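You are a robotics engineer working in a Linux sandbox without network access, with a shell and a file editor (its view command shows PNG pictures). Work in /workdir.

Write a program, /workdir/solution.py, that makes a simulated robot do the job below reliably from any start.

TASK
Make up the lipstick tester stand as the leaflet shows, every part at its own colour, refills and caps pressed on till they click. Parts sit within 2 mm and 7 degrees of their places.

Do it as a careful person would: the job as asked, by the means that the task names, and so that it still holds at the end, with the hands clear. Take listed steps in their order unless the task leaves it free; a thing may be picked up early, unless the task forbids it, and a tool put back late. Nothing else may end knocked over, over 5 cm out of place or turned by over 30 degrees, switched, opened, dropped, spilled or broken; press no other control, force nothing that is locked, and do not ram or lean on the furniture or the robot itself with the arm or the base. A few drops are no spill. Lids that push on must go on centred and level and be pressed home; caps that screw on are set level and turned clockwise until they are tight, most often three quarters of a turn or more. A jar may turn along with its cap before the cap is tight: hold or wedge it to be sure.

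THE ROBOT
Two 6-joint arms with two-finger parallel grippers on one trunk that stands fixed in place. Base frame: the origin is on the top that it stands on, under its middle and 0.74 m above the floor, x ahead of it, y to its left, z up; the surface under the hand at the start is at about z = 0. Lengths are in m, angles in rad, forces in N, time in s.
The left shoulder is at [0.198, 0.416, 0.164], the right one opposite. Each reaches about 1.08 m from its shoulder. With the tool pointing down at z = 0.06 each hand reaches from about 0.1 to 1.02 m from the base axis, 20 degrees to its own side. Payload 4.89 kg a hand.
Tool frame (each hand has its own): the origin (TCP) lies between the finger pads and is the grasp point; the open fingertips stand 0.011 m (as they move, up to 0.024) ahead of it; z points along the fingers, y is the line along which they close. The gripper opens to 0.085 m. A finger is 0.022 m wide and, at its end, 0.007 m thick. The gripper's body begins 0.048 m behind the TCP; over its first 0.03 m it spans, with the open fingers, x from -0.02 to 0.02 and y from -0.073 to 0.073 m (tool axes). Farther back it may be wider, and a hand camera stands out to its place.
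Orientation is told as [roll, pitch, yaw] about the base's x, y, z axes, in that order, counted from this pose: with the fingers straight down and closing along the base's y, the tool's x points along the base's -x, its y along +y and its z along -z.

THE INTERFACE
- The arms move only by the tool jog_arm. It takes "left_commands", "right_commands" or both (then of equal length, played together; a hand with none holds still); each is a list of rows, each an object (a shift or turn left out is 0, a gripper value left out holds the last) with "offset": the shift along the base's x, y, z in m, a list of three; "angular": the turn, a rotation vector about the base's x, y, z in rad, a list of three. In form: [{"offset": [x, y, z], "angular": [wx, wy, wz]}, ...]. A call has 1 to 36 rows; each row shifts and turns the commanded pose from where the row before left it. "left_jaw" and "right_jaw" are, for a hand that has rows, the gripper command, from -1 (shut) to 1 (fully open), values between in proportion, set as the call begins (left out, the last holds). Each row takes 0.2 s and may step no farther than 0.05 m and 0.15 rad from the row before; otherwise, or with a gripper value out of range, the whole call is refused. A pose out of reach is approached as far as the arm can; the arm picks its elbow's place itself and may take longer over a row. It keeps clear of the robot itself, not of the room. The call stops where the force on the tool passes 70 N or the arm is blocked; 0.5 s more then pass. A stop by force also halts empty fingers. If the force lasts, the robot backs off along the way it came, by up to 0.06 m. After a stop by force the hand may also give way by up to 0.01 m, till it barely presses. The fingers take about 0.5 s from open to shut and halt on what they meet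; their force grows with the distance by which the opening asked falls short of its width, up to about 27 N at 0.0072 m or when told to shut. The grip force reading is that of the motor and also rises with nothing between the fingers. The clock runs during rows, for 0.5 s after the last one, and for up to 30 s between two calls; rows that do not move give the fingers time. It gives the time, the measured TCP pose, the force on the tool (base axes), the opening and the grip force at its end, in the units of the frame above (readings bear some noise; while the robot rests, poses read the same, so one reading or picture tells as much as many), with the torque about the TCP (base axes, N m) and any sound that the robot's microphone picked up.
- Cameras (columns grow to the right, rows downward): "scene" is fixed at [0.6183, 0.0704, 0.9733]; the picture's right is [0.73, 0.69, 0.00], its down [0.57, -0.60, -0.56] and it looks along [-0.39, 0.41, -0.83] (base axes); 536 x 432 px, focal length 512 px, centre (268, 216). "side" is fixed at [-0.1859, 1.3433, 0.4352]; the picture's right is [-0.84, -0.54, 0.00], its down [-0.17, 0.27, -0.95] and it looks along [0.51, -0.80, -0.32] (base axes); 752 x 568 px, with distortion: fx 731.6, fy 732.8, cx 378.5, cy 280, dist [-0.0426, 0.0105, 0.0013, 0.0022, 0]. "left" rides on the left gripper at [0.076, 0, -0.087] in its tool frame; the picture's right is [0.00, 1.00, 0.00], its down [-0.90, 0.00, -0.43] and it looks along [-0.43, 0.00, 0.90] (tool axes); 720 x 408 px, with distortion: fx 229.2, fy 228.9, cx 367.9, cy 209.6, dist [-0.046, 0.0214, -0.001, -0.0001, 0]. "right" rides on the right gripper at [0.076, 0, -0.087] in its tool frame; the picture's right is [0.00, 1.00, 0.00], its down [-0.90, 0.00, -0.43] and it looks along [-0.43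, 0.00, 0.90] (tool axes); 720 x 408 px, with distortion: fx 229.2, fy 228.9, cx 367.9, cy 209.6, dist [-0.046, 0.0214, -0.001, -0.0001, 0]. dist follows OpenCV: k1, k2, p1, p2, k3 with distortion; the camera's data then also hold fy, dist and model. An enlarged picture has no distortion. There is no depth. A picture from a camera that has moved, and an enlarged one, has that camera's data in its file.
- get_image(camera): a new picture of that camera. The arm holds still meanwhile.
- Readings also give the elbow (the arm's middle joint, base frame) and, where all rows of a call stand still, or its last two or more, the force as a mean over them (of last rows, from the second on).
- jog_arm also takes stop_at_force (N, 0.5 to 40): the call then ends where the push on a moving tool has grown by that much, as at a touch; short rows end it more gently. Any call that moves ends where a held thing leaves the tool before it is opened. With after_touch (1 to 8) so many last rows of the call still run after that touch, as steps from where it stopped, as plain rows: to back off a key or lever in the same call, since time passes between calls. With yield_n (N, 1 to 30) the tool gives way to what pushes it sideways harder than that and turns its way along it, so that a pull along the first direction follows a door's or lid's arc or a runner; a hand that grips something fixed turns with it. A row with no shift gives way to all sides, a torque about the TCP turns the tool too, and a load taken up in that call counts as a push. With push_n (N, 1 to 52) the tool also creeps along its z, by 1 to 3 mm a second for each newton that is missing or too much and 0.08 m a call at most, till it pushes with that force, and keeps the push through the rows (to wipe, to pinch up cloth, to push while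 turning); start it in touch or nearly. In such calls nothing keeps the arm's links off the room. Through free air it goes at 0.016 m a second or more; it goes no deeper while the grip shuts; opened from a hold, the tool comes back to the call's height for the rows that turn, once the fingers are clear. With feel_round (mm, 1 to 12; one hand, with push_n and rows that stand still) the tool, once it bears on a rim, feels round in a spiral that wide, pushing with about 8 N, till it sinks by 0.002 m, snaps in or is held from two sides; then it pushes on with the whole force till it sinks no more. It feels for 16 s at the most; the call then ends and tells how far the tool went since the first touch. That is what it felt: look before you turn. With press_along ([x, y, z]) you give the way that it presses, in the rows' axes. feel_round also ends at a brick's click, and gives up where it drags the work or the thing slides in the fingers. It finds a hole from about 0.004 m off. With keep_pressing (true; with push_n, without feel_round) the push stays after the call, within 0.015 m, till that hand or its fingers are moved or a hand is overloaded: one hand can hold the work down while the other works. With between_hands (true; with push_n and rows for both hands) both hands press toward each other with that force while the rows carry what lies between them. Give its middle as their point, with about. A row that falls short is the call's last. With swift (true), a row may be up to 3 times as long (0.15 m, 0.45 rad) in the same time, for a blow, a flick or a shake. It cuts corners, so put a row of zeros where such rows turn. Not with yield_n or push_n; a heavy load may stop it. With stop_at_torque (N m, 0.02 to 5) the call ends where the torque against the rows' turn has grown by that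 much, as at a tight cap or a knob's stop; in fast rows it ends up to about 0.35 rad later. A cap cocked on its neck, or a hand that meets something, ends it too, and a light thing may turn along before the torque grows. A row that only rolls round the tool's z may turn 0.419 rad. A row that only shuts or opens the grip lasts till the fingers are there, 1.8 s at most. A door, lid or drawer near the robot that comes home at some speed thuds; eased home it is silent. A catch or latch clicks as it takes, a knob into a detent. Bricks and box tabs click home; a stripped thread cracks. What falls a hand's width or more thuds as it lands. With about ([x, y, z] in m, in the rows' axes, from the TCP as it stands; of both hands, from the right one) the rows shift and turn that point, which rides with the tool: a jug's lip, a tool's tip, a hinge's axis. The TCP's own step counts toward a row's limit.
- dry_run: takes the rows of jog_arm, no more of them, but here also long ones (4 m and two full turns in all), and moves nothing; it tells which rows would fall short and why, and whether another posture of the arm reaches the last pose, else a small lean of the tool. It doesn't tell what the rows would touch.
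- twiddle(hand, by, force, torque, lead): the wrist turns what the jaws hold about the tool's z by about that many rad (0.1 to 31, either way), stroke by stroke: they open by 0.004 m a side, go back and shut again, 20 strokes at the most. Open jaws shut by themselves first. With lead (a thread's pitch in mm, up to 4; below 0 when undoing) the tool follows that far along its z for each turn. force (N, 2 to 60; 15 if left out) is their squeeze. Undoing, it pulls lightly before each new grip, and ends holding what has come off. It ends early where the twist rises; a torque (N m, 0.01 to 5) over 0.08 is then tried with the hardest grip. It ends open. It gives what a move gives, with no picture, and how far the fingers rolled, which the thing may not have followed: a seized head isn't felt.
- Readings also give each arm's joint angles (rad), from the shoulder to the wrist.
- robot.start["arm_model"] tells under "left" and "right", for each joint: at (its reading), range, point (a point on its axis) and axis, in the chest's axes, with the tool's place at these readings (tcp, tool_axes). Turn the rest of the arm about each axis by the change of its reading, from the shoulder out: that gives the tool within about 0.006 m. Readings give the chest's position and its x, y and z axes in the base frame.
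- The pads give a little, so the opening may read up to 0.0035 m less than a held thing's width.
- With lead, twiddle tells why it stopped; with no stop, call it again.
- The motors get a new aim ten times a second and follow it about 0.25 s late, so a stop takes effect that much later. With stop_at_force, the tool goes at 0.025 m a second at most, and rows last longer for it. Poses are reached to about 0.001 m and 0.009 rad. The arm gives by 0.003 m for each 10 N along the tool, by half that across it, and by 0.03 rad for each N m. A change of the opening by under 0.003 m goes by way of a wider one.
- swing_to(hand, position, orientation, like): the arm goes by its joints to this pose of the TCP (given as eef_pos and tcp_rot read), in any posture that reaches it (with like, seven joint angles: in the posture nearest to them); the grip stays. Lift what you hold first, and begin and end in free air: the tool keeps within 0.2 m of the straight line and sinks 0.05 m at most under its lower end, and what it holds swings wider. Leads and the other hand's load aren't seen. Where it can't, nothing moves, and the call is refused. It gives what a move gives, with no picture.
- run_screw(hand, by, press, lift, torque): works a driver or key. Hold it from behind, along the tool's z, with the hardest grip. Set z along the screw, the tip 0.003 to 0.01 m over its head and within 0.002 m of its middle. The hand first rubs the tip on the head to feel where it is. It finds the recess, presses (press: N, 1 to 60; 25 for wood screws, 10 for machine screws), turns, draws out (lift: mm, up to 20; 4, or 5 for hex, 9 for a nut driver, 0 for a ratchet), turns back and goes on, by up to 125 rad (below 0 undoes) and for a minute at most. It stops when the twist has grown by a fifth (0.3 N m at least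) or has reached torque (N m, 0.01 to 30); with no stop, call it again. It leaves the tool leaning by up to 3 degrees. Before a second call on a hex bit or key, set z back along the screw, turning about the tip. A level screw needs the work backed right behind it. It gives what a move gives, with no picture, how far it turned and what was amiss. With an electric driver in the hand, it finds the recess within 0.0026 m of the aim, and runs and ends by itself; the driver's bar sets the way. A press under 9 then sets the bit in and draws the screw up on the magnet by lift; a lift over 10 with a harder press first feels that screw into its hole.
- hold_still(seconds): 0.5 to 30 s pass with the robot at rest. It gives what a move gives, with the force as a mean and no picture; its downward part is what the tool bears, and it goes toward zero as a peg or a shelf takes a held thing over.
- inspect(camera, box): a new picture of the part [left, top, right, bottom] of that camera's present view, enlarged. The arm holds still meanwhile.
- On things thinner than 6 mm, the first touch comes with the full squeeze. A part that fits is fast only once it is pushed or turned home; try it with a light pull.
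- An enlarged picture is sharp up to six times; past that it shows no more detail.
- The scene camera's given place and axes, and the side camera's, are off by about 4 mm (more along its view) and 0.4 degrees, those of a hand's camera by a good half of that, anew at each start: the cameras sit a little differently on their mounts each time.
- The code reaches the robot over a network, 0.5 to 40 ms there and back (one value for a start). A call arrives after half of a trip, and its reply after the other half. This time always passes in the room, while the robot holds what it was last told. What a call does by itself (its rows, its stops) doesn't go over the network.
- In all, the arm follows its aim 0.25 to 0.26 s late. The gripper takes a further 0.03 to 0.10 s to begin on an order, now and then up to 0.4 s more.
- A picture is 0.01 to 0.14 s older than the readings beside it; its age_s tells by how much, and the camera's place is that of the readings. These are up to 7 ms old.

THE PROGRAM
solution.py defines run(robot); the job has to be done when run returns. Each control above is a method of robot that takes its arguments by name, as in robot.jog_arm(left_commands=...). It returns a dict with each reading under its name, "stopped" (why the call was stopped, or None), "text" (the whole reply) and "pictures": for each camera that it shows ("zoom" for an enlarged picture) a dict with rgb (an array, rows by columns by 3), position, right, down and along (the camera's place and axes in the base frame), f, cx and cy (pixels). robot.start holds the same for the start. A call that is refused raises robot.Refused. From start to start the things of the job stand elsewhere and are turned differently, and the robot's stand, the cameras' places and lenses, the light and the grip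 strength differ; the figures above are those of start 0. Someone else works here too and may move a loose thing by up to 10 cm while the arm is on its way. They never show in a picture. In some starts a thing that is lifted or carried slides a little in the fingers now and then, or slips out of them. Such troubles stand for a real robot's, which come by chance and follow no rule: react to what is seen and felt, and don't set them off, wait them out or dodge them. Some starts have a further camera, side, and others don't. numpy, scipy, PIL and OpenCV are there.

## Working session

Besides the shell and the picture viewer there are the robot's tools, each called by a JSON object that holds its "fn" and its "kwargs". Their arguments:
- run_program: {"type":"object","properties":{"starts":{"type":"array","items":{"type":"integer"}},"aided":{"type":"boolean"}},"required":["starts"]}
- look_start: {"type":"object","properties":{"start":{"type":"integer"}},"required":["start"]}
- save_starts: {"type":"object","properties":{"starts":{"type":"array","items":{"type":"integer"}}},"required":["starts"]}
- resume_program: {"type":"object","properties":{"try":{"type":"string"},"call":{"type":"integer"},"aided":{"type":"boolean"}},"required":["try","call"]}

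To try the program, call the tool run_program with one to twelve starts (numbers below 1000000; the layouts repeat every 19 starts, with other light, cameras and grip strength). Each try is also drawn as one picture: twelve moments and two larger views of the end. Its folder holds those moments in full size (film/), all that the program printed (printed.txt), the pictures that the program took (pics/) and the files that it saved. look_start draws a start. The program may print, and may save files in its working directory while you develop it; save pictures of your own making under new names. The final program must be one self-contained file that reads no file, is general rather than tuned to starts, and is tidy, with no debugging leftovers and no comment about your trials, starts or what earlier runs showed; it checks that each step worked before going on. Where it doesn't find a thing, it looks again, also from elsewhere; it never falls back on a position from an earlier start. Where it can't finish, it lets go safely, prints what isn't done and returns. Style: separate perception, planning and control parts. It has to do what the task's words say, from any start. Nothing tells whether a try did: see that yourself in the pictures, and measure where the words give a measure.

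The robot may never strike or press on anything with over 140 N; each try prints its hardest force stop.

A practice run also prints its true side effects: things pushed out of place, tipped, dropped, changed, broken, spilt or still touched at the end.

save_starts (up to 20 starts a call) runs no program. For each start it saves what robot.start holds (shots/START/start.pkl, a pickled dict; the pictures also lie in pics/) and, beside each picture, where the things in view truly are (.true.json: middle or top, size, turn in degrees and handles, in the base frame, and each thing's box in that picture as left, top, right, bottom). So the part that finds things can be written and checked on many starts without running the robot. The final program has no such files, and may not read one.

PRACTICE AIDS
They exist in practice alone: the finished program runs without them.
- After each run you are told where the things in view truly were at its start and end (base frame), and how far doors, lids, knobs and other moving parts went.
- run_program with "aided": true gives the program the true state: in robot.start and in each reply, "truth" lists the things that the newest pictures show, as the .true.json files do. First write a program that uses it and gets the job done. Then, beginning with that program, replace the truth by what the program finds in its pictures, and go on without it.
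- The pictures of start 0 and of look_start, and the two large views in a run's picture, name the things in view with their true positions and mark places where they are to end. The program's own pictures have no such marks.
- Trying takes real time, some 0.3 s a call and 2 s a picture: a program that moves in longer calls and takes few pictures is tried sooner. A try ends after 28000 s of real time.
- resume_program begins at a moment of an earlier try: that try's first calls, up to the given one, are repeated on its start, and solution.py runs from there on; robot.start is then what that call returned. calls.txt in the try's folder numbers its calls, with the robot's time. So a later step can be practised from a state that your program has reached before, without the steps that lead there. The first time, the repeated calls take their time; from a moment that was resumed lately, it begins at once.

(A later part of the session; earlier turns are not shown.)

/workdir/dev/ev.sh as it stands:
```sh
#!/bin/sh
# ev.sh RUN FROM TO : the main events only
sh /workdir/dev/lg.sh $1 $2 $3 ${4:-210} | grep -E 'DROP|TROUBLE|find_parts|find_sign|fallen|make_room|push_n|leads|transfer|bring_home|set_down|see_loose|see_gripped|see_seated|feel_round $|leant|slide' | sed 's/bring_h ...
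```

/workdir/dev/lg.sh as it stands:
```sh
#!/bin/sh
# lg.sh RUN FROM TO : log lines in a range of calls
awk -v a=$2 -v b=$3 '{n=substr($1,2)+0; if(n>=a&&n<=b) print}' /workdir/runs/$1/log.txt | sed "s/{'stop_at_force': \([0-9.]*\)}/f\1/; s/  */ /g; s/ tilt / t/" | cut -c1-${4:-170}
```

{"fn": "run_program", "kwargs": {"starts": [118,119,120,121,122,123,124,125,126,127], "aided": true}}

```text
start 118: the program ran to its end; ended at 548 s after 323 calls; force stops 0; side effects: none; picture: runs/025_start118/film.png
truly, at the start (base frame, m): black tester stand middle [0.265, 0.585, 0.013], turned -153.0 degrees; red lipstick case middle [0.312, 0.736, 0.018], turned 140.0 degrees; orange lipstick case middle [0.235, 0.806, 0.018], turned 153.0 degrees; pink lipstick case middle [0.46, 0.723, 0.018], turned -179.0 degrees; purple lipstick case middle [0.287, 0.8, 0.018], turned 20.0 degrees; cream header sign middle [0.43, 0.29, 0.055], turned -95.0 degrees; red lipstick refill middle [0.256, 0.247, 0.031], turned -122.0 degrees; red-topped cap middle [0.324, 0.931, 0.024], turned -122.0 degrees; orange lipstick refill middle [0.2, 0.435, 0.038], turned -132.0 degrees; orange-topped cap middle [0.266, 0.877, 0.024], turned -68.0 degrees; pink lipstick refill middle [0.332, 0.281, 0.031], turned -78.0 degrees; pink-topped cap middle [0.441, 0.851, 0.024], turned -69.0 degrees; purple lipstick refill middle [0.367, 0.401, 0.031], turned -11.0 degrees; purple-topped cap middle [0.382, 0.721, 0.024], turned -124.0 degrees; spray pump middle [0.355, 0.13, 0.057], turned -90.0 degrees; leaflet middle [0.639, 0.025, 0.133], turned -90.0 degrees
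truly, at the end (base frame, m): black tester stand middle [0.265, 0.585, 0.013], turned -153.0 degrees; red lipstick case middle [0.32, 0.628, 0.03], turned 117.0 degrees; orange lipstick case middle [0.279, 0.607, 0.03], turned 117.0 degrees; pink lipstick case middle [0.239, 0.585, 0.03], turned 27.0 degrees; purple lipstick case middle [0.199, 0.564, 0.03], turned -153.0 degrees; cream header sign middle [0.282, 0.553, 0.062], turned 27.0 degrees; red lipstick refill middle [0.32, 0.628, 0.059], turned 10.0 degrees; red-topped cap middle [0.32, 0.628, 0.074], turned -109.0 degrees; orange lipstick refill middle [0.279, 0.607, 0.059], turned -103.0 degrees; orange-topped cap middle [0.279, 0.607, 0.074], turned -145.0 degrees; pink lipstick refill middle [0.239, 0.585, 0.059], turned 84.0 degrees; pink-topped cap middle [0.239, 0.585, 0.074], turned 107.0 degrees; purple lipstick refill middle [0.199, 0.564, 0.059], turned -133.0 degrees; purple-topped cap middle [0.199, 0.564, 0.074], turned 67.0 degrees; refill holder middle [0.241, 0.376, 0.014], turned -111.0 degrees; leaflet middle [0.61, 0.533, 0.133], turned -85.0 degrees
The tester stand is made up.
#323 548s end cpu 38 rss 228

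start 119: the program ran to its end; ended at 548 s after 321 calls; force stops 0; side effects: none; picture: runs/025_start119/film.png
truly, at the start (base frame, m): black tester stand middle [0.228, 0.116, 0.013], turned -97.0 degrees; red lipstick case middle [0.357, 0.246, 0.018], turned -84.0 degrees; orange lipstick case middle [0.366, 0.172, 0.018], turned -39.0 degrees; pink lipstick case middle [0.306, 0.323, 0.018], turned -92.0 degrees; purple lipstick case middle [0.225, 0.335, 0.018], turned -47.0 degrees; cream header sign middle [0.377, -0.228, 0.055], turned -80.0 degrees; red lipstick refill middle [0.138, -0.117, 0.031], turned -93.0 degrees; red-topped cap middle [0.304, 0.411, 0.024], turned -36.0 degrees; orange lipstick refill middle [0.111, -0.055, 0.031], turned -26.0 degrees; orange-topped cap middle [0.443, 0.367, 0.024], turned 64.0 degrees; pink lipstick refill middle [0.291, -0.252, 0.039], turned -98.0 degrees; pink-topped cap middle [0.385, 0.328, 0.024], turned 15.0 degrees; purple lipstick refill middle [0.195, -0.076, 0.031], turned -14.0 degrees; purple-topped cap middle [0.469, 0.194, 0.024], turned 28.0 degrees; leaflet middle [0.615, 0.133, 0.133], turned -85.0 degrees; slotted sign holder middle [0.377, -0.228, 0.009], turned -80.0 degrees
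truly, at the end (base frame, m): black tester stand middle [0.228, 0.116, 0.013], turned -97.0 degrees; red lipstick case middle [0.223, 0.187, 0.03], turned 173.0 degrees; orange lipstick case middle [0.219, 0.14, 0.03], turned 83.0 degrees; pink lipstick case middle [0.213, 0.094, 0.03], turned 83.0 degrees; purple lipstick case middle [0.208, 0.048, 0.03], turned -97.0 degrees; cream header sign middle [0.263, 0.112, 0.062], turned -97.0 degrees; red lipstick refill middle [0.223, 0.187, 0.059], turned -85.0 degrees; red-topped cap middle [0.223, 0.187, 0.074], turned 77.0 degrees; orange lipstick refill middle [0.219, 0.14, 0.059], turned -92.0 degrees; orange-topped cap middle [0.219, 0.14, 0.074], turned 58.0 degrees; pink lipstick refill middle [0.213, 0.094, 0.059], turned -75.0 degrees; pink-topped cap middle [0.213, 0.094, 0.074], turned -171.0 degrees; purple lipstick refill middle [0.208, 0.048, 0.059], turned 25.0 degrees; purple-topped cap middle [0.208, 0.048, 0.074], turned 82.0 degrees; refill holder middle [0.27, -0.225, 0.014], turned -99.0 degrees; leaflet middle [0.615, 0.133, 0.133], turned -85.0 degrees
#261 448s feel_round 
The tester stand is made up.
#321 548s end cpu 44 rss 225

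start 120: the program ran to its end; ended at 1119 s after 543 calls; force stops 0; side effects: none; picture: runs/025_start120/film.png
truly, at the start (base frame, m): black tester stand middle [0.217, 0.594, 0.013], turned -94.0 degrees; red lipstick case middle [0.388, 0.581, 0.018], turned 91.0 degrees; orange lipstick case middle [0.349, 0.692, 0.018], turned -62.0 degrees; pink lipstick case middle [0.225, 0.817, 0.018], turned -70.0 degrees; purple lipstick case middle [0.242, 0.926, 0.018], turned -109.0 degrees; cream header sign middle [0.378, 0.282, 0.055], turned -85.0 degrees; red-topped cap middle [0.361, 0.932, 0.024], turned 88.0 degrees; orange lipstick refill middle [0.192, 0.346, 0.01], turned -163.0 degrees; orange-topped cap middle [0.401, 0.835, 0.024], turned 89.0 degrees; pink lipstick refill middle [0.32, 0.263, 0.031], turned -3.0 degrees; pink-topped cap middle [0.293, 0.752, 0.024], turned 88.0 degrees; purple lipstick refill middle [0.295, 0.379, 0.039], turned -87.0 degrees; purple-topped cap middle [0.444, 0.665, 0.024], turned 49.0 degrees; spray pump middle [0.355, 0.13, 0.057], turned -90.0 degrees; leaflet middle [0.639, 0.025, 0.133], turned -90.0 degrees; pump holder middle [0.355, 0.13, 0.041], turned -90.0 degrees
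truly, at the end (base frame, m): black tester stand middle [0.217, 0.594, 0.013], turned -94.0 degrees; red lipstick case middle [0.211, 0.665, 0.03], turned 86.0 degrees; orange lipstick case middle [0.207, 0.618, 0.03], turned -4.0 degrees; pink lipstick case middle [0.204, 0.573, 0.03], turned 176.0 degrees; purple lipstick case middle [0.2, 0.527, 0.03], turned -94.0 degrees; cream header sign middle [0.378, 0.282, 0.055], turned -85.0 degrees; red lipstick refill middle [0.211, 0.665, 0.059], turned -82.0 degrees; red-topped cap middle [0.361, 0.932, 0.024], turned 88.0 degrees; orange lipstick refill middle [0.192, 0.346, 0.01], turned -163.0 degrees; orange-topped cap middle [0.401, 0.835, 0.024], turned 89.0 degrees; pink lipstick refill middle [0.204, 0.573, 0.059], turned 173.0 degrees; pink-topped cap middle [0.293, 0.752, 0.024], turned 88.0 degrees; purple lipstick refill middle [0.2, 0.527, 0.059], turned -143.0 degrees; purple-topped cap middle [0.444, 0.665, 0.024], turned 49.0 degrees; refill holder middle [0.268, 0.351, 0.014], turned -87.0 degrees; neroli flask middle [0.245, 0.175, 0.041], turned -76.0 degrees
#71 125s TROUBLE the part is not in the fingers
#168 286s TROUBLE the part is not in the fingers
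#169 287s TROUBLE the arm did not get where it was sent
#225 412s TROUBLE the part does not hold still
#360 694s feel_round 
#370 722s feel_round 
#386 768s TROUBLE the part does not go in
Not done: orange refill, red cap, orange cap, pink cap, purple cap, sign
#543 1119s end cpu 117 rss 246

start 121: the program ran to its end; ended at 584 s after 336 calls; force stops 0; side effects: none; picture: runs/025_start121/film.png
truly, at the start (base frame, m): black tester stand middle [0.289, 0.63, 0.013], turned 1.0 degrees; red lipstick case middle [0.355, 0.888, 0.018], turned -10.0 degrees; orange lipstick case middle [0.48, 0.561, 0.018], turned -136.0 degrees; pink lipstick case middle [0.295, 0.806, 0.018], turned 34.0 degrees; purple lipstick case middle [0.228, 0.772, 0.018], turned -51.0 degrees; cream header sign middle [0.414, 0.37, 0.055], turned -111.0 degrees; red lipstick refill middle [0.14, 0.3, 0.031], turned -109.0 degrees; red-topped cap middle [0.478, 0.918, 0.024], turned 40.0 degrees; orange lipstick refill middle [0.193, 0.454, 0.031], turned -76.0 degrees; orange-topped cap middle [0.461, 0.755, 0.024], turned -98.0 degrees; pink lipstick refill middle [0.338, 0.385, 0.031], turned 76.0 degrees; pink-topped cap middle [0.34, 0.789, 0.024], turned -12.0 degrees; purple lipstick refill middle [0.29, 0.395, 0.031], turned -150.0 degrees; purple-topped cap middle [0.408, 0.816, 0.024], turned 13.0 degrees; spray pump middle [0.355, 0.13, 0.057], turned -90.0 degrees; leaflet middle [0.639, 0.025, 0.133], turned -90.0 degrees
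truly, at the end (base frame, m): black tester stand middle [0.289, 0.63, 0.013], turned 1.0 degrees; red lipstick case middle [0.22, 0.616, 0.03], turned 91.0 degrees; orange lipstick case middle [0.265, 0.617, 0.03], turned 92.0 degrees; pink lipstick case middle [0.312, 0.618, 0.03], turned -89.0 degrees; purple lipstick case middle [0.357, 0.619, 0.03], turned -89.0 degrees; cream header sign middle [0.287, 0.666, 0.062], turned 2.0 degrees; red lipstick refill middle [0.22, 0.616, 0.059], turned 42.0 degrees; red-topped cap middle [0.22, 0.616, 0.074], turned -160.0 degrees; orange lipstick refill middle [0.265, 0.617, 0.059], turned 32.0 degrees; orange-topped cap middle [0.265, 0.617, 0.074], turned 16.0 degrees; pink lipstick refill middle [0.312, 0.618, 0.059], turned 93.0 degrees; pink-topped cap middle [0.312, 0.618, 0.074], turned -161.0 degrees; purple lipstick refill middle [0.357, 0.619, 0.059], turned -45.0 degrees; purple-topped cap middle [0.357, 0.619, 0.074], turned 15.0 degrees; leaflet middle [0.629, 0.624, 0.133], turned -92.0 degrees; slotted sign holder middle [0.415, 0.37, 0.009], turned -111.0 degrees
#298 512s feel_round 
The tester stand is made up.
#336 584s end cpu 41 rss 228

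start 122: the program ran to its end; ended at 664 s after 362 calls; force stops 0; side effects: none; picture: runs/025_start122/film.png
truly, at the start (base frame, m): black tester stand middle [0.288, 0.567, 0.013], turned -27.0 degrees; red lipstick case middle [0.159, 0.841, 0.018], turned 76.0 degrees; orange lipstick case middle [0.279, 0.739, 0.018], turned 42.0 degrees; pink lipstick case middle [0.233, 0.78, 0.018], turned 81.0 degrees; purple lipstick case middle [0.271, 0.692, 0.018], turned 46.0 degrees; cream header sign middle [0.36, 0.329, 0.055], turned -93.0 degrees; red lipstick refill middle [0.172, 0.171, 0.031], turned 55.0 degrees; red-topped cap middle [0.299, 0.817, 0.024], turned -102.0 degrees; orange lipstick refill middle [0.158, 0.266, 0.009], turned -134.0 degrees; orange-topped cap middle [0.303, 0.859, 0.024], turned -57.0 degrees; pink lipstick refill middle [0.283, 0.308, 0.039], turned -75.0 degrees; pink-topped cap middle [0.364, 0.766, 0.024], turned 161.0 degrees; purple lipstick refill middle [0.271, 0.354, 0.039], turned -75.0 degrees; purple-topped cap middle [0.376, 0.71, 0.024], turned -104.0 degrees; spray pump middle [0.355, 0.08, 0.057], turned -90.0 degrees; leaflet middle [0.639, -0.025, 0.133], turned -90.0 degrees
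truly, at the end (base frame, m): black tester stand middle [0.287, 0.566, 0.013], turned -28.0 degrees; red lipstick case middle [0.221, 0.588, 0.03], turned 152.0 degrees; orange lipstick case middle [0.261, 0.567, 0.03], turned 152.0 degrees; pink lipstick case middle [0.302, 0.545, 0.03], turned 63.0 degrees; purple lipstick case middle [0.342, 0.524, 0.03], turned 152.0 degrees; cream header sign middle [0.303, 0.598, 0.062], turned -28.0 degrees; red lipstick refill middle [0.221, 0.588, 0.059], turned -78.0 degrees; red-topped cap middle [0.221, 0.588, 0.074], turned 108.0 degrees; orange lipstick refill middle [0.261, 0.567, 0.059], turned -35.0 degrees; orange-topped cap middle [0.261, 0.567, 0.074], turned 37.0 degrees; pink lipstick refill middle [0.302, 0.545, 0.059], turned -72.0 degrees; pink-topped cap middle [0.302, 0.545, 0.074], turned 28.0 degrees; purple lipstick refill middle [0.342, 0.524, 0.059], turned -57.0 degrees; purple-topped cap middle [0.342, 0.524, 0.074], turned -56.0 degrees; refill holder middle [0.254, 0.324, 0.014], turned -75.0 degrees; slotted sign holder middle [0.36, 0.329, 0.009], turned -93.0 degrees
#114 187s feel_round 
#227 395s TROUBLE the part is not in the fingers
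#324 594s feel_round 
The tester stand is made up.
#362 664s end cpu 65 rss 228

start 123: the program ran to its end; ended at 537 s after 324 calls; force stops 0; side effects: none; picture: runs/025_start123/film.png
truly, at the start (base frame, m): black tester stand middle [0.278, 0.521, 0.013], turned -178.0 degrees; red lipstick case middle [0.111, 0.655, 0.018], turned -138.0 degrees; orange lipstick case middle [0.443, 0.672, 0.018], turned 91.0 degrees; pink lipstick case middle [0.234, 0.724, 0.018], turned 41.0 degrees; purple lipstick case middle [0.368, 0.824, 0.018], turned -16.0 degrees; cream header sign middle [0.367, 0.316, 0.055], turned -90.0 degrees; red lipstick refill middle [0.151, 0.26, 0.031], turned -61.0 degrees; red-topped cap middle [0.288, 0.868, 0.024], turned -108.0 degrees; orange lipstick refill middle [0.243, 0.409, 0.031], turned 128.0 degrees; orange-topped cap middle [0.404, 0.87, 0.024], turned -138.0 degrees; pink lipstick refill middle [0.278, 0.253, 0.039], turned -103.0 degrees; pink-topped cap middle [0.338, 0.632, 0.024], turned 176.0 degrees; purple lipstick refill middle [0.294, 0.396, 0.031], turned -165.0 degrees; purple-topped cap middle [0.285, 0.7, 0.024], turned -151.0 degrees; spray pump middle [0.355, 0.13, 0.057], turned -90.0 degrees; pump holder middle [0.355, 0.13, 0.041], turned -90.0 degrees
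truly, at the end (base frame, m): black tester stand middle [0.278, 0.521, 0.013], turned -178.0 degrees; red lipstick case middle [0.347, 0.535, 0.03], turned -178.0 degrees; orange lipstick case middle [0.301, 0.535, 0.03], turned 91.0 degrees; pink lipstick case middle [0.254, 0.533, 0.03], turned 92.0 degrees; purple lipstick case middle [0.209, 0.532, 0.03], turned 92.0 degrees; cream header sign middle [0.279, 0.486, 0.062], turned 2.0 degrees; red lipstick refill middle [0.347, 0.535, 0.059], turned -29.0 degrees; red-topped cap middle [0.347, 0.535, 0.074], turned -105.0 degrees; orange lipstick refill middle [0.301, 0.535, 0.059], turned 145.0 degrees; orange-topped cap middle [0.301, 0.535, 0.074], turned 135.0 degrees; pink lipstick refill middle [0.254, 0.533, 0.059], turned -12.0 degrees; pink-topped cap middle [0.254, 0.533, 0.074], turned -3.0 degrees; purple lipstick refill middle [0.209, 0.532, 0.059], turned -102.0 degrees; purple-topped cap middle [0.209, 0.532, 0.074], turned 16.0 degrees; slotted sign holder middle [0.367, 0.316, 0.009], turned -90.0 degrees; refill holder middle [0.261, 0.281, 0.014], turned -102.0 degrees
#73 113s feel_round 
#115 179s feel_round 
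#286 469s feel_round 
The tester stand is made up.
#324 537s end cpu 41 rss 228

start 124: the program ran to its end; ended at 585 s after 337 calls; force stops 0; side effects: none; picture: runs/025_start124/film.png
truly, at the start (base frame, m): black tester stand middle [0.183, 0.663, 0.013], turned -57.0 degrees; red lipstick case middle [0.3, 0.822, 0.018], turned 141.0 degrees; orange lipstick case middle [0.477, 0.929, 0.018], turned -123.0 degrees; pink lipstick case middle [0.223, 0.847, 0.018], turned -56.0 degrees; purple lipstick case middle [0.185, 0.457, 0.018], turned 85.0 degrees; cream header sign middle [0.412, 0.288, 0.055], turned -87.0 degrees; red lipstick refill middle [0.257, 0.257, 0.039], turned -90.0 degrees; red-topped cap middle [0.397, 0.881, 0.024], turned -101.0 degrees; orange lipstick refill middle [0.181, 0.316, 0.009], turned 53.0 degrees; orange-topped cap middle [0.326, 0.876, 0.024], turned 56.0 degrees; pink lipstick refill middle [0.305, 0.257, 0.039], turned -90.0 degrees; pink-topped cap middle [0.359, 0.749, 0.024], turned 34.0 degrees; purple lipstick refill middle [0.312, 0.506, 0.031], turned 45.0 degrees; purple-topped cap middle [0.416, 0.607, 0.024], turned 9.0 degrees; spray pump middle [0.355, 0.13, 0.057], turned -90.0 degrees; pump holder middle [0.355, 0.13, 0.041], turned -90.0 degrees
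truly, at the end (base frame, m): black tester stand middle [0.183, 0.663, 0.013], turned -57.0 degrees; red lipstick case middle [0.135, 0.715, 0.03], turned -147.0 degrees; orange lipstick case middle [0.161, 0.676, 0.03], turned 33.0 degrees; pink lipstick case middle [0.186, 0.638, 0.03], turned -57.0 degrees; purple lipstick case middle [0.211, 0.599, 0.03], turned 123.0 degrees; cream header sign middle [0.214, 0.683, 0.062], turned -57.0 degrees; red lipstick refill middle [0.135, 0.715, 0.059], turned 108.0 degrees; red-topped cap middle [0.135, 0.715, 0.074], turned 127.0 degrees; orange lipstick refill middle [0.161, 0.676, 0.059], turned 36.0 degrees; orange-topped cap middle [0.161, 0.676, 0.074], turned 119.0 degrees; pink lipstick refill middle [0.186, 0.638, 0.059], turned 48.0 degrees; pink-topped cap middle [0.186, 0.638, 0.074], turned 51.0 degrees; purple lipstick refill middle [0.211, 0.599, 0.059], turned 46.0 degrees; purple-topped cap middle [0.211, 0.599, 0.074], turned -64.0 degrees; leaflet middle [0.576, 0.604, 0.133], turned -87.0 degrees
#53 84s feel_round 
#247 427s feel_round 
The tester stand is made up.
#337 586s end cpu 47 rss 228

start 125: the program ran to its end; ended at 630 s after 361 calls; force stops 0; side effects: none; picture: runs/025_start125/film.png
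truly, at the start (base frame, m): black tester stand middle [0.254, 0.664, 0.013], turned 109.0 degrees; red lipstick case middle [0.393, 0.678, 0.018], turned -98.0 degrees; orange lipstick case middle [0.135, 0.574, 0.018], turned -136.0 degrees; pink lipstick case middle [0.449, 0.701, 0.018], turned 105.0 degrees; purple lipstick case middle [0.302, 0.492, 0.018], turned -44.0 degrees; cream header sign middle [0.462, 0.314, 0.055], turned -87.0 degrees; red-topped cap middle [0.5, 0.873, 0.024], turned 125.0 degrees; orange lipstick refill middle [0.376, 0.52, 0.031], turned 57.0 degrees; orange-topped cap middle [0.328, 0.826, 0.024], turned -25.0 degrees; pink lipstick refill middle [0.301, 0.204, 0.031], turned 38.0 degrees; pink-topped cap middle [0.257, 0.856, 0.024], turned -74.0 degrees; purple lipstick refill middle [0.284, 0.344, 0.039], turned -90.0 degrees; purple-topped cap middle [0.373, 0.806, 0.024], turned -162.0 degrees; spray pump middle [0.355, 0.13, 0.057], turned -90.0 degrees; pump holder middle [0.355, 0.13, 0.041], turned -90.0 degrees; neroli flask middle [0.245, 0.175, 0.041], turned -76.0 degrees
truly, at the end (base frame, m): black tester stand middle [0.254, 0.664, 0.013], turned 109.0 degrees; red lipstick case middle [0.288, 0.603, 0.03], turned -71.0 degrees; orange lipstick case middle [0.273, 0.646, 0.03], turned -71.0 degrees; pink lipstick case middle [0.258, 0.69, 0.03], turned -161.0 degrees; purple lipstick case middle [0.243, 0.733, 0.03], turned 19.0 degrees; cream header sign middle [0.221, 0.652, 0.062], turned -71.0 degrees; red lipstick refill middle [0.288, 0.603, 0.059], turned 179.0 degrees; red-topped cap middle [0.288, 0.603, 0.074], turned 85.0 degrees; orange lipstick refill middle [0.273, 0.646, 0.059], turned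 93.0 degrees; orange-topped cap middle [0.273, 0.646, 0.074], turned -35.0 degrees; pink lipstick refill middle [0.258, 0.69, 0.059], turned 57.0 degrees; pink-topped cap middle [0.258, 0.69, 0.074], turned -116.0 degrees; purple lipstick refill middle [0.243, 0.733, 0.059], turned 83.0 degrees; purple-topped cap middle [0.243, 0.733, 0.074], turned 8.0 degrees; leaflet middle [0.617, 0.617, 0.133], turned -90.0 degrees; refill holder middle [0.256, 0.317, 0.014], turned -89.0 degrees
#88 139s TROUBLE the part is not in the fingers
#127 210s TROUBLE the part is not in the fingers
#128 211s TROUBLE the arm did not get where it was sent
#224 370s feel_round 
#234 398s feel_round 
#256 451s feel_round 
#322 558s feel_round 
The tester stand is made up.
#361 630s end cpu 46 rss 228

start 126: the program ran to its end; ended at 622 s after 361 calls; force stops 0; side effects: none; picture: runs/025_start126/film.png
truly, at the start (base frame, m): black tester stand middle [0.269, 0.546, 0.013], turned -108.0 degrees; red lipstick case middle [0.171, 0.704, 0.018], turned -12.0 degrees; orange lipstick case middle [0.397, 0.802, 0.018], turned -30.0 degrees; pink lipstick case middle [0.304, 0.871, 0.018], turned -71.0 degrees; purple lipstick case middle [0.106, 0.638, 0.018], turned -9.0 degrees; cream header sign middle [0.383, 0.293, 0.055], turned -80.0 degrees; red lipstick refill middle [0.09, 0.266, 0.031], turned -101.0 degrees; red-topped cap middle [0.418, 0.921, 0.024], turned 105.0 degrees; orange lipstick refill middle [0.134, 0.317, 0.031], turned -135.0 degrees; orange-topped cap middle [0.273, 0.825, 0.024], turned -6.0 degrees; pink lipstick refill middle [0.177, 0.221, 0.031], turned -90.0 degrees; pink-topped cap middle [0.387, 0.855, 0.024],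 turned -129.0 degrees; purple lipstick refill middle [0.335, 0.345, 0.018], turned -13.0 degrees; purple-topped cap middle [0.366, 0.722, 0.024], turned -10.0 degrees; leaflet middle [0.639, 0.025, 0.133], turned -90.0 degrees; spray pump middle [0.355, 0.13, 0.057], turned -90.0 degrees
truly, at the end (base frame, m): black tester stand middle [0.268, 0.546, 0.013], turned -109.0 degrees; red lipstick case middle [0.279, 0.616, 0.03], turned -19.0 degrees; orange lipstick case middle [0.264, 0.572, 0.03], turned -19.0 degrees; pink lipstick case middle [0.25, 0.528, 0.03], turned -19.0 degrees; purple lipstick case middle [0.235, 0.484, 0.03], turned -109.0 degrees; cream header sign middle [0.302, 0.534, 0.062], turned -109.0 degrees; red lipstick refill middle [0.279, 0.616, 0.059], turned 46.0 degrees; red-topped cap middle [0.279, 0.616, 0.074], turned 162.0 degrees; orange lipstick refill middle [0.264, 0.572, 0.059], turned -34.0 degrees; orange-topped cap middle [0.264, 0.572, 0.074], turned 154.0 degrees; pink lipstick refill middle [0.25, 0.528, 0.059], turned -4.0 degrees; pink-topped cap middle [0.25, 0.528, 0.074], turned -133.0 degrees; purple lipstick refill middle [0.235, 0.484, 0.059], turned 104.0 degrees; purple-topped cap middle [0.235, 0.484, 0.074], turned 110.0 degrees; leaflet middle [0.597, 0.507, 0.133], turned -90.0 degrees; slotted sign holder middle [0.384, 0.293, 0.009], turned -80.0 degrees
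#53 86s feel_round 
#69 112s TROUBLE the part is not in the fingers
#290 498s feel_round 
#323 551s feel_round 
The tester stand is made up.
#361 622s end cpu 41 rss 228

start 127: the program ran to its end; ended at 687 s after 390 calls; force stops 0; side effects: none; picture: runs/025_start127/film.png
truly, at the start (base frame, m): black tester stand middle [0.242, 0.665, 0.013], turned -90.0 degrees; red lipstick case middle [0.359, 0.595, 0.018], turned 31.0 degrees; orange lipstick case middle [0.142, 0.746, 0.018], turned 101.0 degrees; pink lipstick case middle [0.527, 0.881, 0.018], turned 11.0 degrees; purple lipstick case middle [0.426, 0.664, 0.018], turned -140.0 degrees; cream header sign middle [0.392, 0.301, 0.055], turned -89.0 degrees; red lipstick refill middle [0.334, 0.241, 0.031], turned 151.0 degrees; red-topped cap middle [0.205, 0.886, 0.024], turned 115.0 degrees; orange lipstick refill middle [0.217, 0.44, 0.031], turned 69.0 degrees; orange-topped cap middle [0.397, 0.827, 0.024], turned 140.0 degrees; pink-topped cap middle [0.345, 0.737, 0.024], turned -87.0 degrees; purple lipstick refill middle [0.192, 0.299, 0.039], turned -122.0 degrees; purple-topped cap middle [0.352, 0.865, 0.024], turned -69.0 degrees; spray pump middle [0.355, 0.13, 0.057], turned -90.0 degrees; leaflet middle [0.639, 0.025, 0.133], turned -90.0 degrees; pump holder middle [0.355, 0.13, 0.041], turned -90.0 degrees
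truly, at the end (base frame, m): black tester stand middle [0.242, 0.665, 0.013], turned -90.0 degrees; red lipstick case middle [0.23, 0.734, 0.03], turned -91.0 degrees; orange lipstick case middle [0.229, 0.689, 0.03], turned 0.0 degrees; pink lipstick case middle [0.229, 0.643, 0.03], turned -90.0 degrees; purple lipstick case middle [0.229, 0.597, 0.03], turned 90.0 degrees; cream header sign middle [0.277, 0.664, 0.062], turned -90.0 degrees; red lipstick refill middle [0.23, 0.734, 0.059], turned -89.0 degrees; red-topped cap middle [0.23, 0.734, 0.074], turned -19.0 degrees; orange lipstick refill middle [0.229, 0.689, 0.059], turned 141.0 degrees; orange-topped cap middle [0.229, 0.689, 0.074], turned -161.0 degrees; pink lipstick refill middle [0.229, 0.643, 0.059], turned 12.0 degrees; pink-topped cap middle [0.229, 0.643, 0.074], turned -28.0 degrees; purple lipstick refill middle [0.229, 0.597, 0.059], turned -123.0 degrees; purple-topped cap middle [0.229, 0.597, 0.074], turned 54.0 degrees; leaflet middle [0.576, 0.492, 0.133], turned -90.0 degrees; refill holder middle [0.158, 0.292, 0.014], turned -123.0 degrees
#73 121s feel_round 
#89 148s TROUBLE the part is not in the fingers
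#133 232s TROUBLE the part is not in the fingers
#308 547s feel_round 
The tester stand is made up.
#390 687s end cpu 58 rss 228
```

```bash
cd /workdir/dev; sh ev.sh 025_start120 0 560 | grep -v -E 'see_seated|case' | cut -c1-200 | head -120
```

```text
#31 30s find_sign sign 0.71 err (-0.4 -0.1 0.0) t0/0
#35 49s find_sign sign 0.70 err (-0.5 1.8 0.0) t0/0
#41 77s transfer c1.1 lean 20 doubt 0.0 direct True
#61 109s transfer c2.3 lean 30 doubt 0.0 direct True
#71 125s TROUBLE the part is not in the fingers
#79 142s transfer c2.4 lean 30 doubt 0.0 direct True
#104 180s transfer c1.2 lean 10 doubt 0.0 direct True
#158 260s transfer c0.8 lean 0 doubt 0.0 direct True
#168 286s TROUBLE the part is not in the fingers
#169 287s TROUBLE the arm did not get where it was sent
#178 304s transfer c8.3 lean -45 doubt 0.3 direct False
#187 323s set_down 
#194 336s transfer c0.5 lean 0 doubt 0.0 direct True
#197 342s transfer c33.0 lean -120 doubt 1.3 direct False
#199 348s transfer c32.9 lean -120 doubt 1.3 direct False
#207 360s set_down 
#213 375s transfer c3.5 lean 50 doubt 0.4 direct True
#216 384s transfer c4.1 lean 60 doubt 0.3 direct True
#219 393s transfer c3.6 lean 50 doubt 0.4 direct True
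#222 403s transfer c4.0 lean 50 doubt 0.4 direct True
#225 412s TROUBLE the part does not hold still
#233 435s leads (0.126 0.834) (0.043 0.225) (0.067 -0.047) | true [([0.128, 0.834, 0.018], 180)]
#239 451s find_parts 
#247 475s find_parts red refill 0.79 err (-0.4 0.7 0.5) t0/0
#253 489s find_parts 
#288 543s find_parts orange refill 0.70 err (-0.2 -0.6 -0.6) t97/97; pink cap 0.69 err (-0.8 -0.2 0.0) tilt 0/0; red cap 0.59 err (-0.7 0.9 0.0) tilt 0/0; orange cap 0.59 err (-0.5 -0.0 0.0) tilt 0/0;
#294 568s leads (0.539 0.570) (0.527 0.425) (0.648 0.550) (0.581 0.076) | true [([0.128, 0.834, 0.018], 180)]
#300 578s find_parts 
#300 578s find_parts orange refill 0.70 err (-0.2 -0.6 -0.6) t97/97; pink cap 0.69 err (-0.8 -0.2 0.0) tilt 0/0; red cap 0.59 err (-0.7 0.9 0.0) tilt 0/0; orange cap 0.59 err (-0.5 -0.0 0.0) tilt 0/0;
#300 578s transfer c41.3 lean -120 doubt 1.3 direct False
#308 596s set_down 
#315 612s transfer c3.6 lean 50 doubt 0.4 direct True
#342 666s >> [('refill', 'purple')]
#342 666s transfer c0.7 lean 20 doubt 0.0 direct True
#345 671s see_loose purple refill s0.43 d(-2.0 3.7 -0.4) err (0.6 -5.0 0.5) t28/0
#350 678s see_gripped purple refill s0.65 d(0.7 -2.6 0.1) err (2.9 -7.2 -0.5) t27/7
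#360 694s feel_round 
#361 711s jog {'push_n': 8, 'feel_round': 5, 'press_along': [0, 0, -1]} (207.3 527.5 94.3) F (0.5 3.5 7.7) w15.6 ['left_mean force', 'right_mean force', 'the left tool went since the first touch']
#370 722s feel_round 
#371 739s jog {'push_n': 8, 'feel_round': 5, 'press_along': [0, 0, -1]} (206.1 523.6 94.8) F (1.2 2.0 8.8) w15.6 ['left_mean force', 'right_mean force', 'the left tool went since the first touch']
#373 742s set_down 
#386 768s TROUBLE the part does not go in
#386 768s >> [('refill', 'purple')]
#386 768s transfer c0.9 lean 20 doubt 0.0 direct True
#389 774s see_loose None
#389 774s TROUBLE the part is not where it was
#389 774s >> [('refill', 'purple')]
#397 796s find_parts purple refill 0.67 err (0.5 -0.8 0.4) t97/98; purple cap 0.63 err (-0.3 0.7 0.0) tilt 0/0; pink refill 0.62 err (-0.2 -1.4 0.5) tilt 0/0; orange refill 0.58 err (-0.2 -0.3 -0.6) t
#397 796s transfer c22.0 lean 68 doubt 2.6 direct False
#399 807s see_loose purple refill s0.87 d(-0.2 0.8 0.0) err (0.3 0.0 0.4) t97/98
#404 813s see_gripped purple refill s0.87 d(-0.6 -0.0 0.3) err (0.1 0.3 0.4) t97/97
#405 814s set_down 
#413 832s >> [('refill', 'purple')]
#413 832s transfer c0.9 lean 20 doubt 0.0 direct True
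#416 837s see_loose purple refill s0.84 d(-0.7 1.0 0.0) err (0.3 -0.0 0.5) t0/0
#421 844s see_gripped purple refill s0.73 d(0.0 -0.1 0.0) err (0.0 0.1 0.5) t0/0
#439 878s >> [('refill', 'pink')]
#439 878s transfer c1.8 lean 10 doubt 0.0 direct True
#442 884s see_loose pink refill s0.78 d(0.0 1.0 0.0) err (-0.2 -0.5 0.5) t0/0
#447 891s see_gripped pink refill s0.72 d(0.1 0.0 0.0) err (-0.1 -0.3 0.5) t0/0
#459 914s >> [('refill', 'orange')]
#459 914s transfer cinf
#459 914s TROUBLE there is no way to take the part
#459 914s make_room [('refill', 'orange')]
#459 914s TROUBLE there is no way to take the part
#459 914s >> [('refill', 'orange')]
#467 936s find_parts orange refill 0.71 err (-0.5 -0.2 -0.6) t97/97; red refill 0.69 err (-0.6 -0.3 0.5) tilt 0/0; orange cap 0.35 err (-179.5 -497.2 -13.5) tilt 90/0
#467 936s transfer cinf
#467 936s TROUBLE there is no way to take the part
#467 936s make_room [('refill', 'orange')]
#467 936s TROUBLE there is no way to take the part
#467 936s >> [('refill', 'orange')]
#475 958s find_parts orange refill 0.70 err (-0.5 -1.0 -0.6) t97/97; red refill 0.68 err (-0.7 -0.4 0.5) tilt 0/0; orange cap 0.34 err (-182.6 -245.2 26.0) tilt 0/0
#475 958s transfer cinf
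#475 958s TROUBLE there is no way to take the part
#475 958s make_room [('refill', 'orange')]
#475 958s TROUBLE there is no way to take the part
#475 958s >> [('refill', 'red')]
#475 958s transfer c0.8 lean 10 doubt 0.0 direct True
#478 966s see_loose red refill s0.88 d(0.3 1.0 0.0) err (-0.4 0.6 0.5) t0/0
#483 972s see_gripped red refill s0.83 d(-0.0 -0.0 -0.0) err (-0.2 -0.3 0.5) t0/1
#495 993s >> [('refill', 'orange')]
#503 1013s find_parts orange refill 0.72 err (-0.7 -0.2 -0.6) t97/97; orange cap 0.35 err (-179.8 -500.6 -13.5) tilt 90/0
#503 1013s transfer cinf
#503 1013s TROUBLE there is no way to take the part
#503 1013s make_room [('refill', 'orange')]
#503 1013s TROUBLE there is no way to take the part
#503 1013s >> [('refill', 'orange')]
#511 1033s find_parts orange refill 0.73 err (-0.6 0.1 -0.6) t97/97; orange cap 0.35 err (-179.8 -496.8 -13.5) tilt 90/0
#511 1033s transfer cinf
#511 1033s TROUBLE there is no way to take the part
#511 1033s make_room [('refill', 'orange')]
#511 1033s TROUBLE there is no way to take the part
#511 1033s >> [('refill', 'orange')]
#519 1049s find_parts orange refill 0.73 err (-0.5 -0.6 -0.6) t97/97; orange cap 0.34 err (-178.0 -503.4 -13.5) tilt 90/0
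#519 1049s transfer cinf
#519 1049s TROUBLE there is no way to take the part
#519 1049s make_room [('refill', 'orange')]
#519 1049s TROUBLE there is no way to take the part
#519 1049s >> [('refill', 'orange')]
#527 1074s find_parts orange refill 0.71 err (-0.8 -0.6 -0.6) t97/97; orange cap 0.31 err (-177.9 -499.0 -13.5) tilt 90/0
#527 1074s transfer cinf
#527 1074s TROUBLE there is no way to take the part
#527 1074s make_room [('refill', 'orange')]
#527 1074s TROUBLE there is no way to take the part
#527 1074s >> [('refill', 'orange')]
#535 1096s find_parts orange refill 0.72 err (-0.8 -0.2 -0.6) t97/97; orange cap 0.38 err (-180.5 -495.4 -13.5) tilt 90/0
#535 1096s transfer cinf
#535 1096s TROUBLE there is no way to take the part
#535 1096s make_room [('refill', 'orange')]
#535 1096s TROUBLE there is no way to take the part
#535 1096s >> [('refill', 'orange')]
#543 1119s find_parts orange refill 0.71 err (-0.8 -0.6 -0.6) t97/97; orange cap 0.33 err (-178.7 -503.7 -13.5) tilt 90/0
#543 1119s transfer cinf
#543 1119s TROUBLE there is no way to take the part
#543 1119s make_room [('refill', 'orange')]
#543 1119s TROUBLE there is no way to take the part
```

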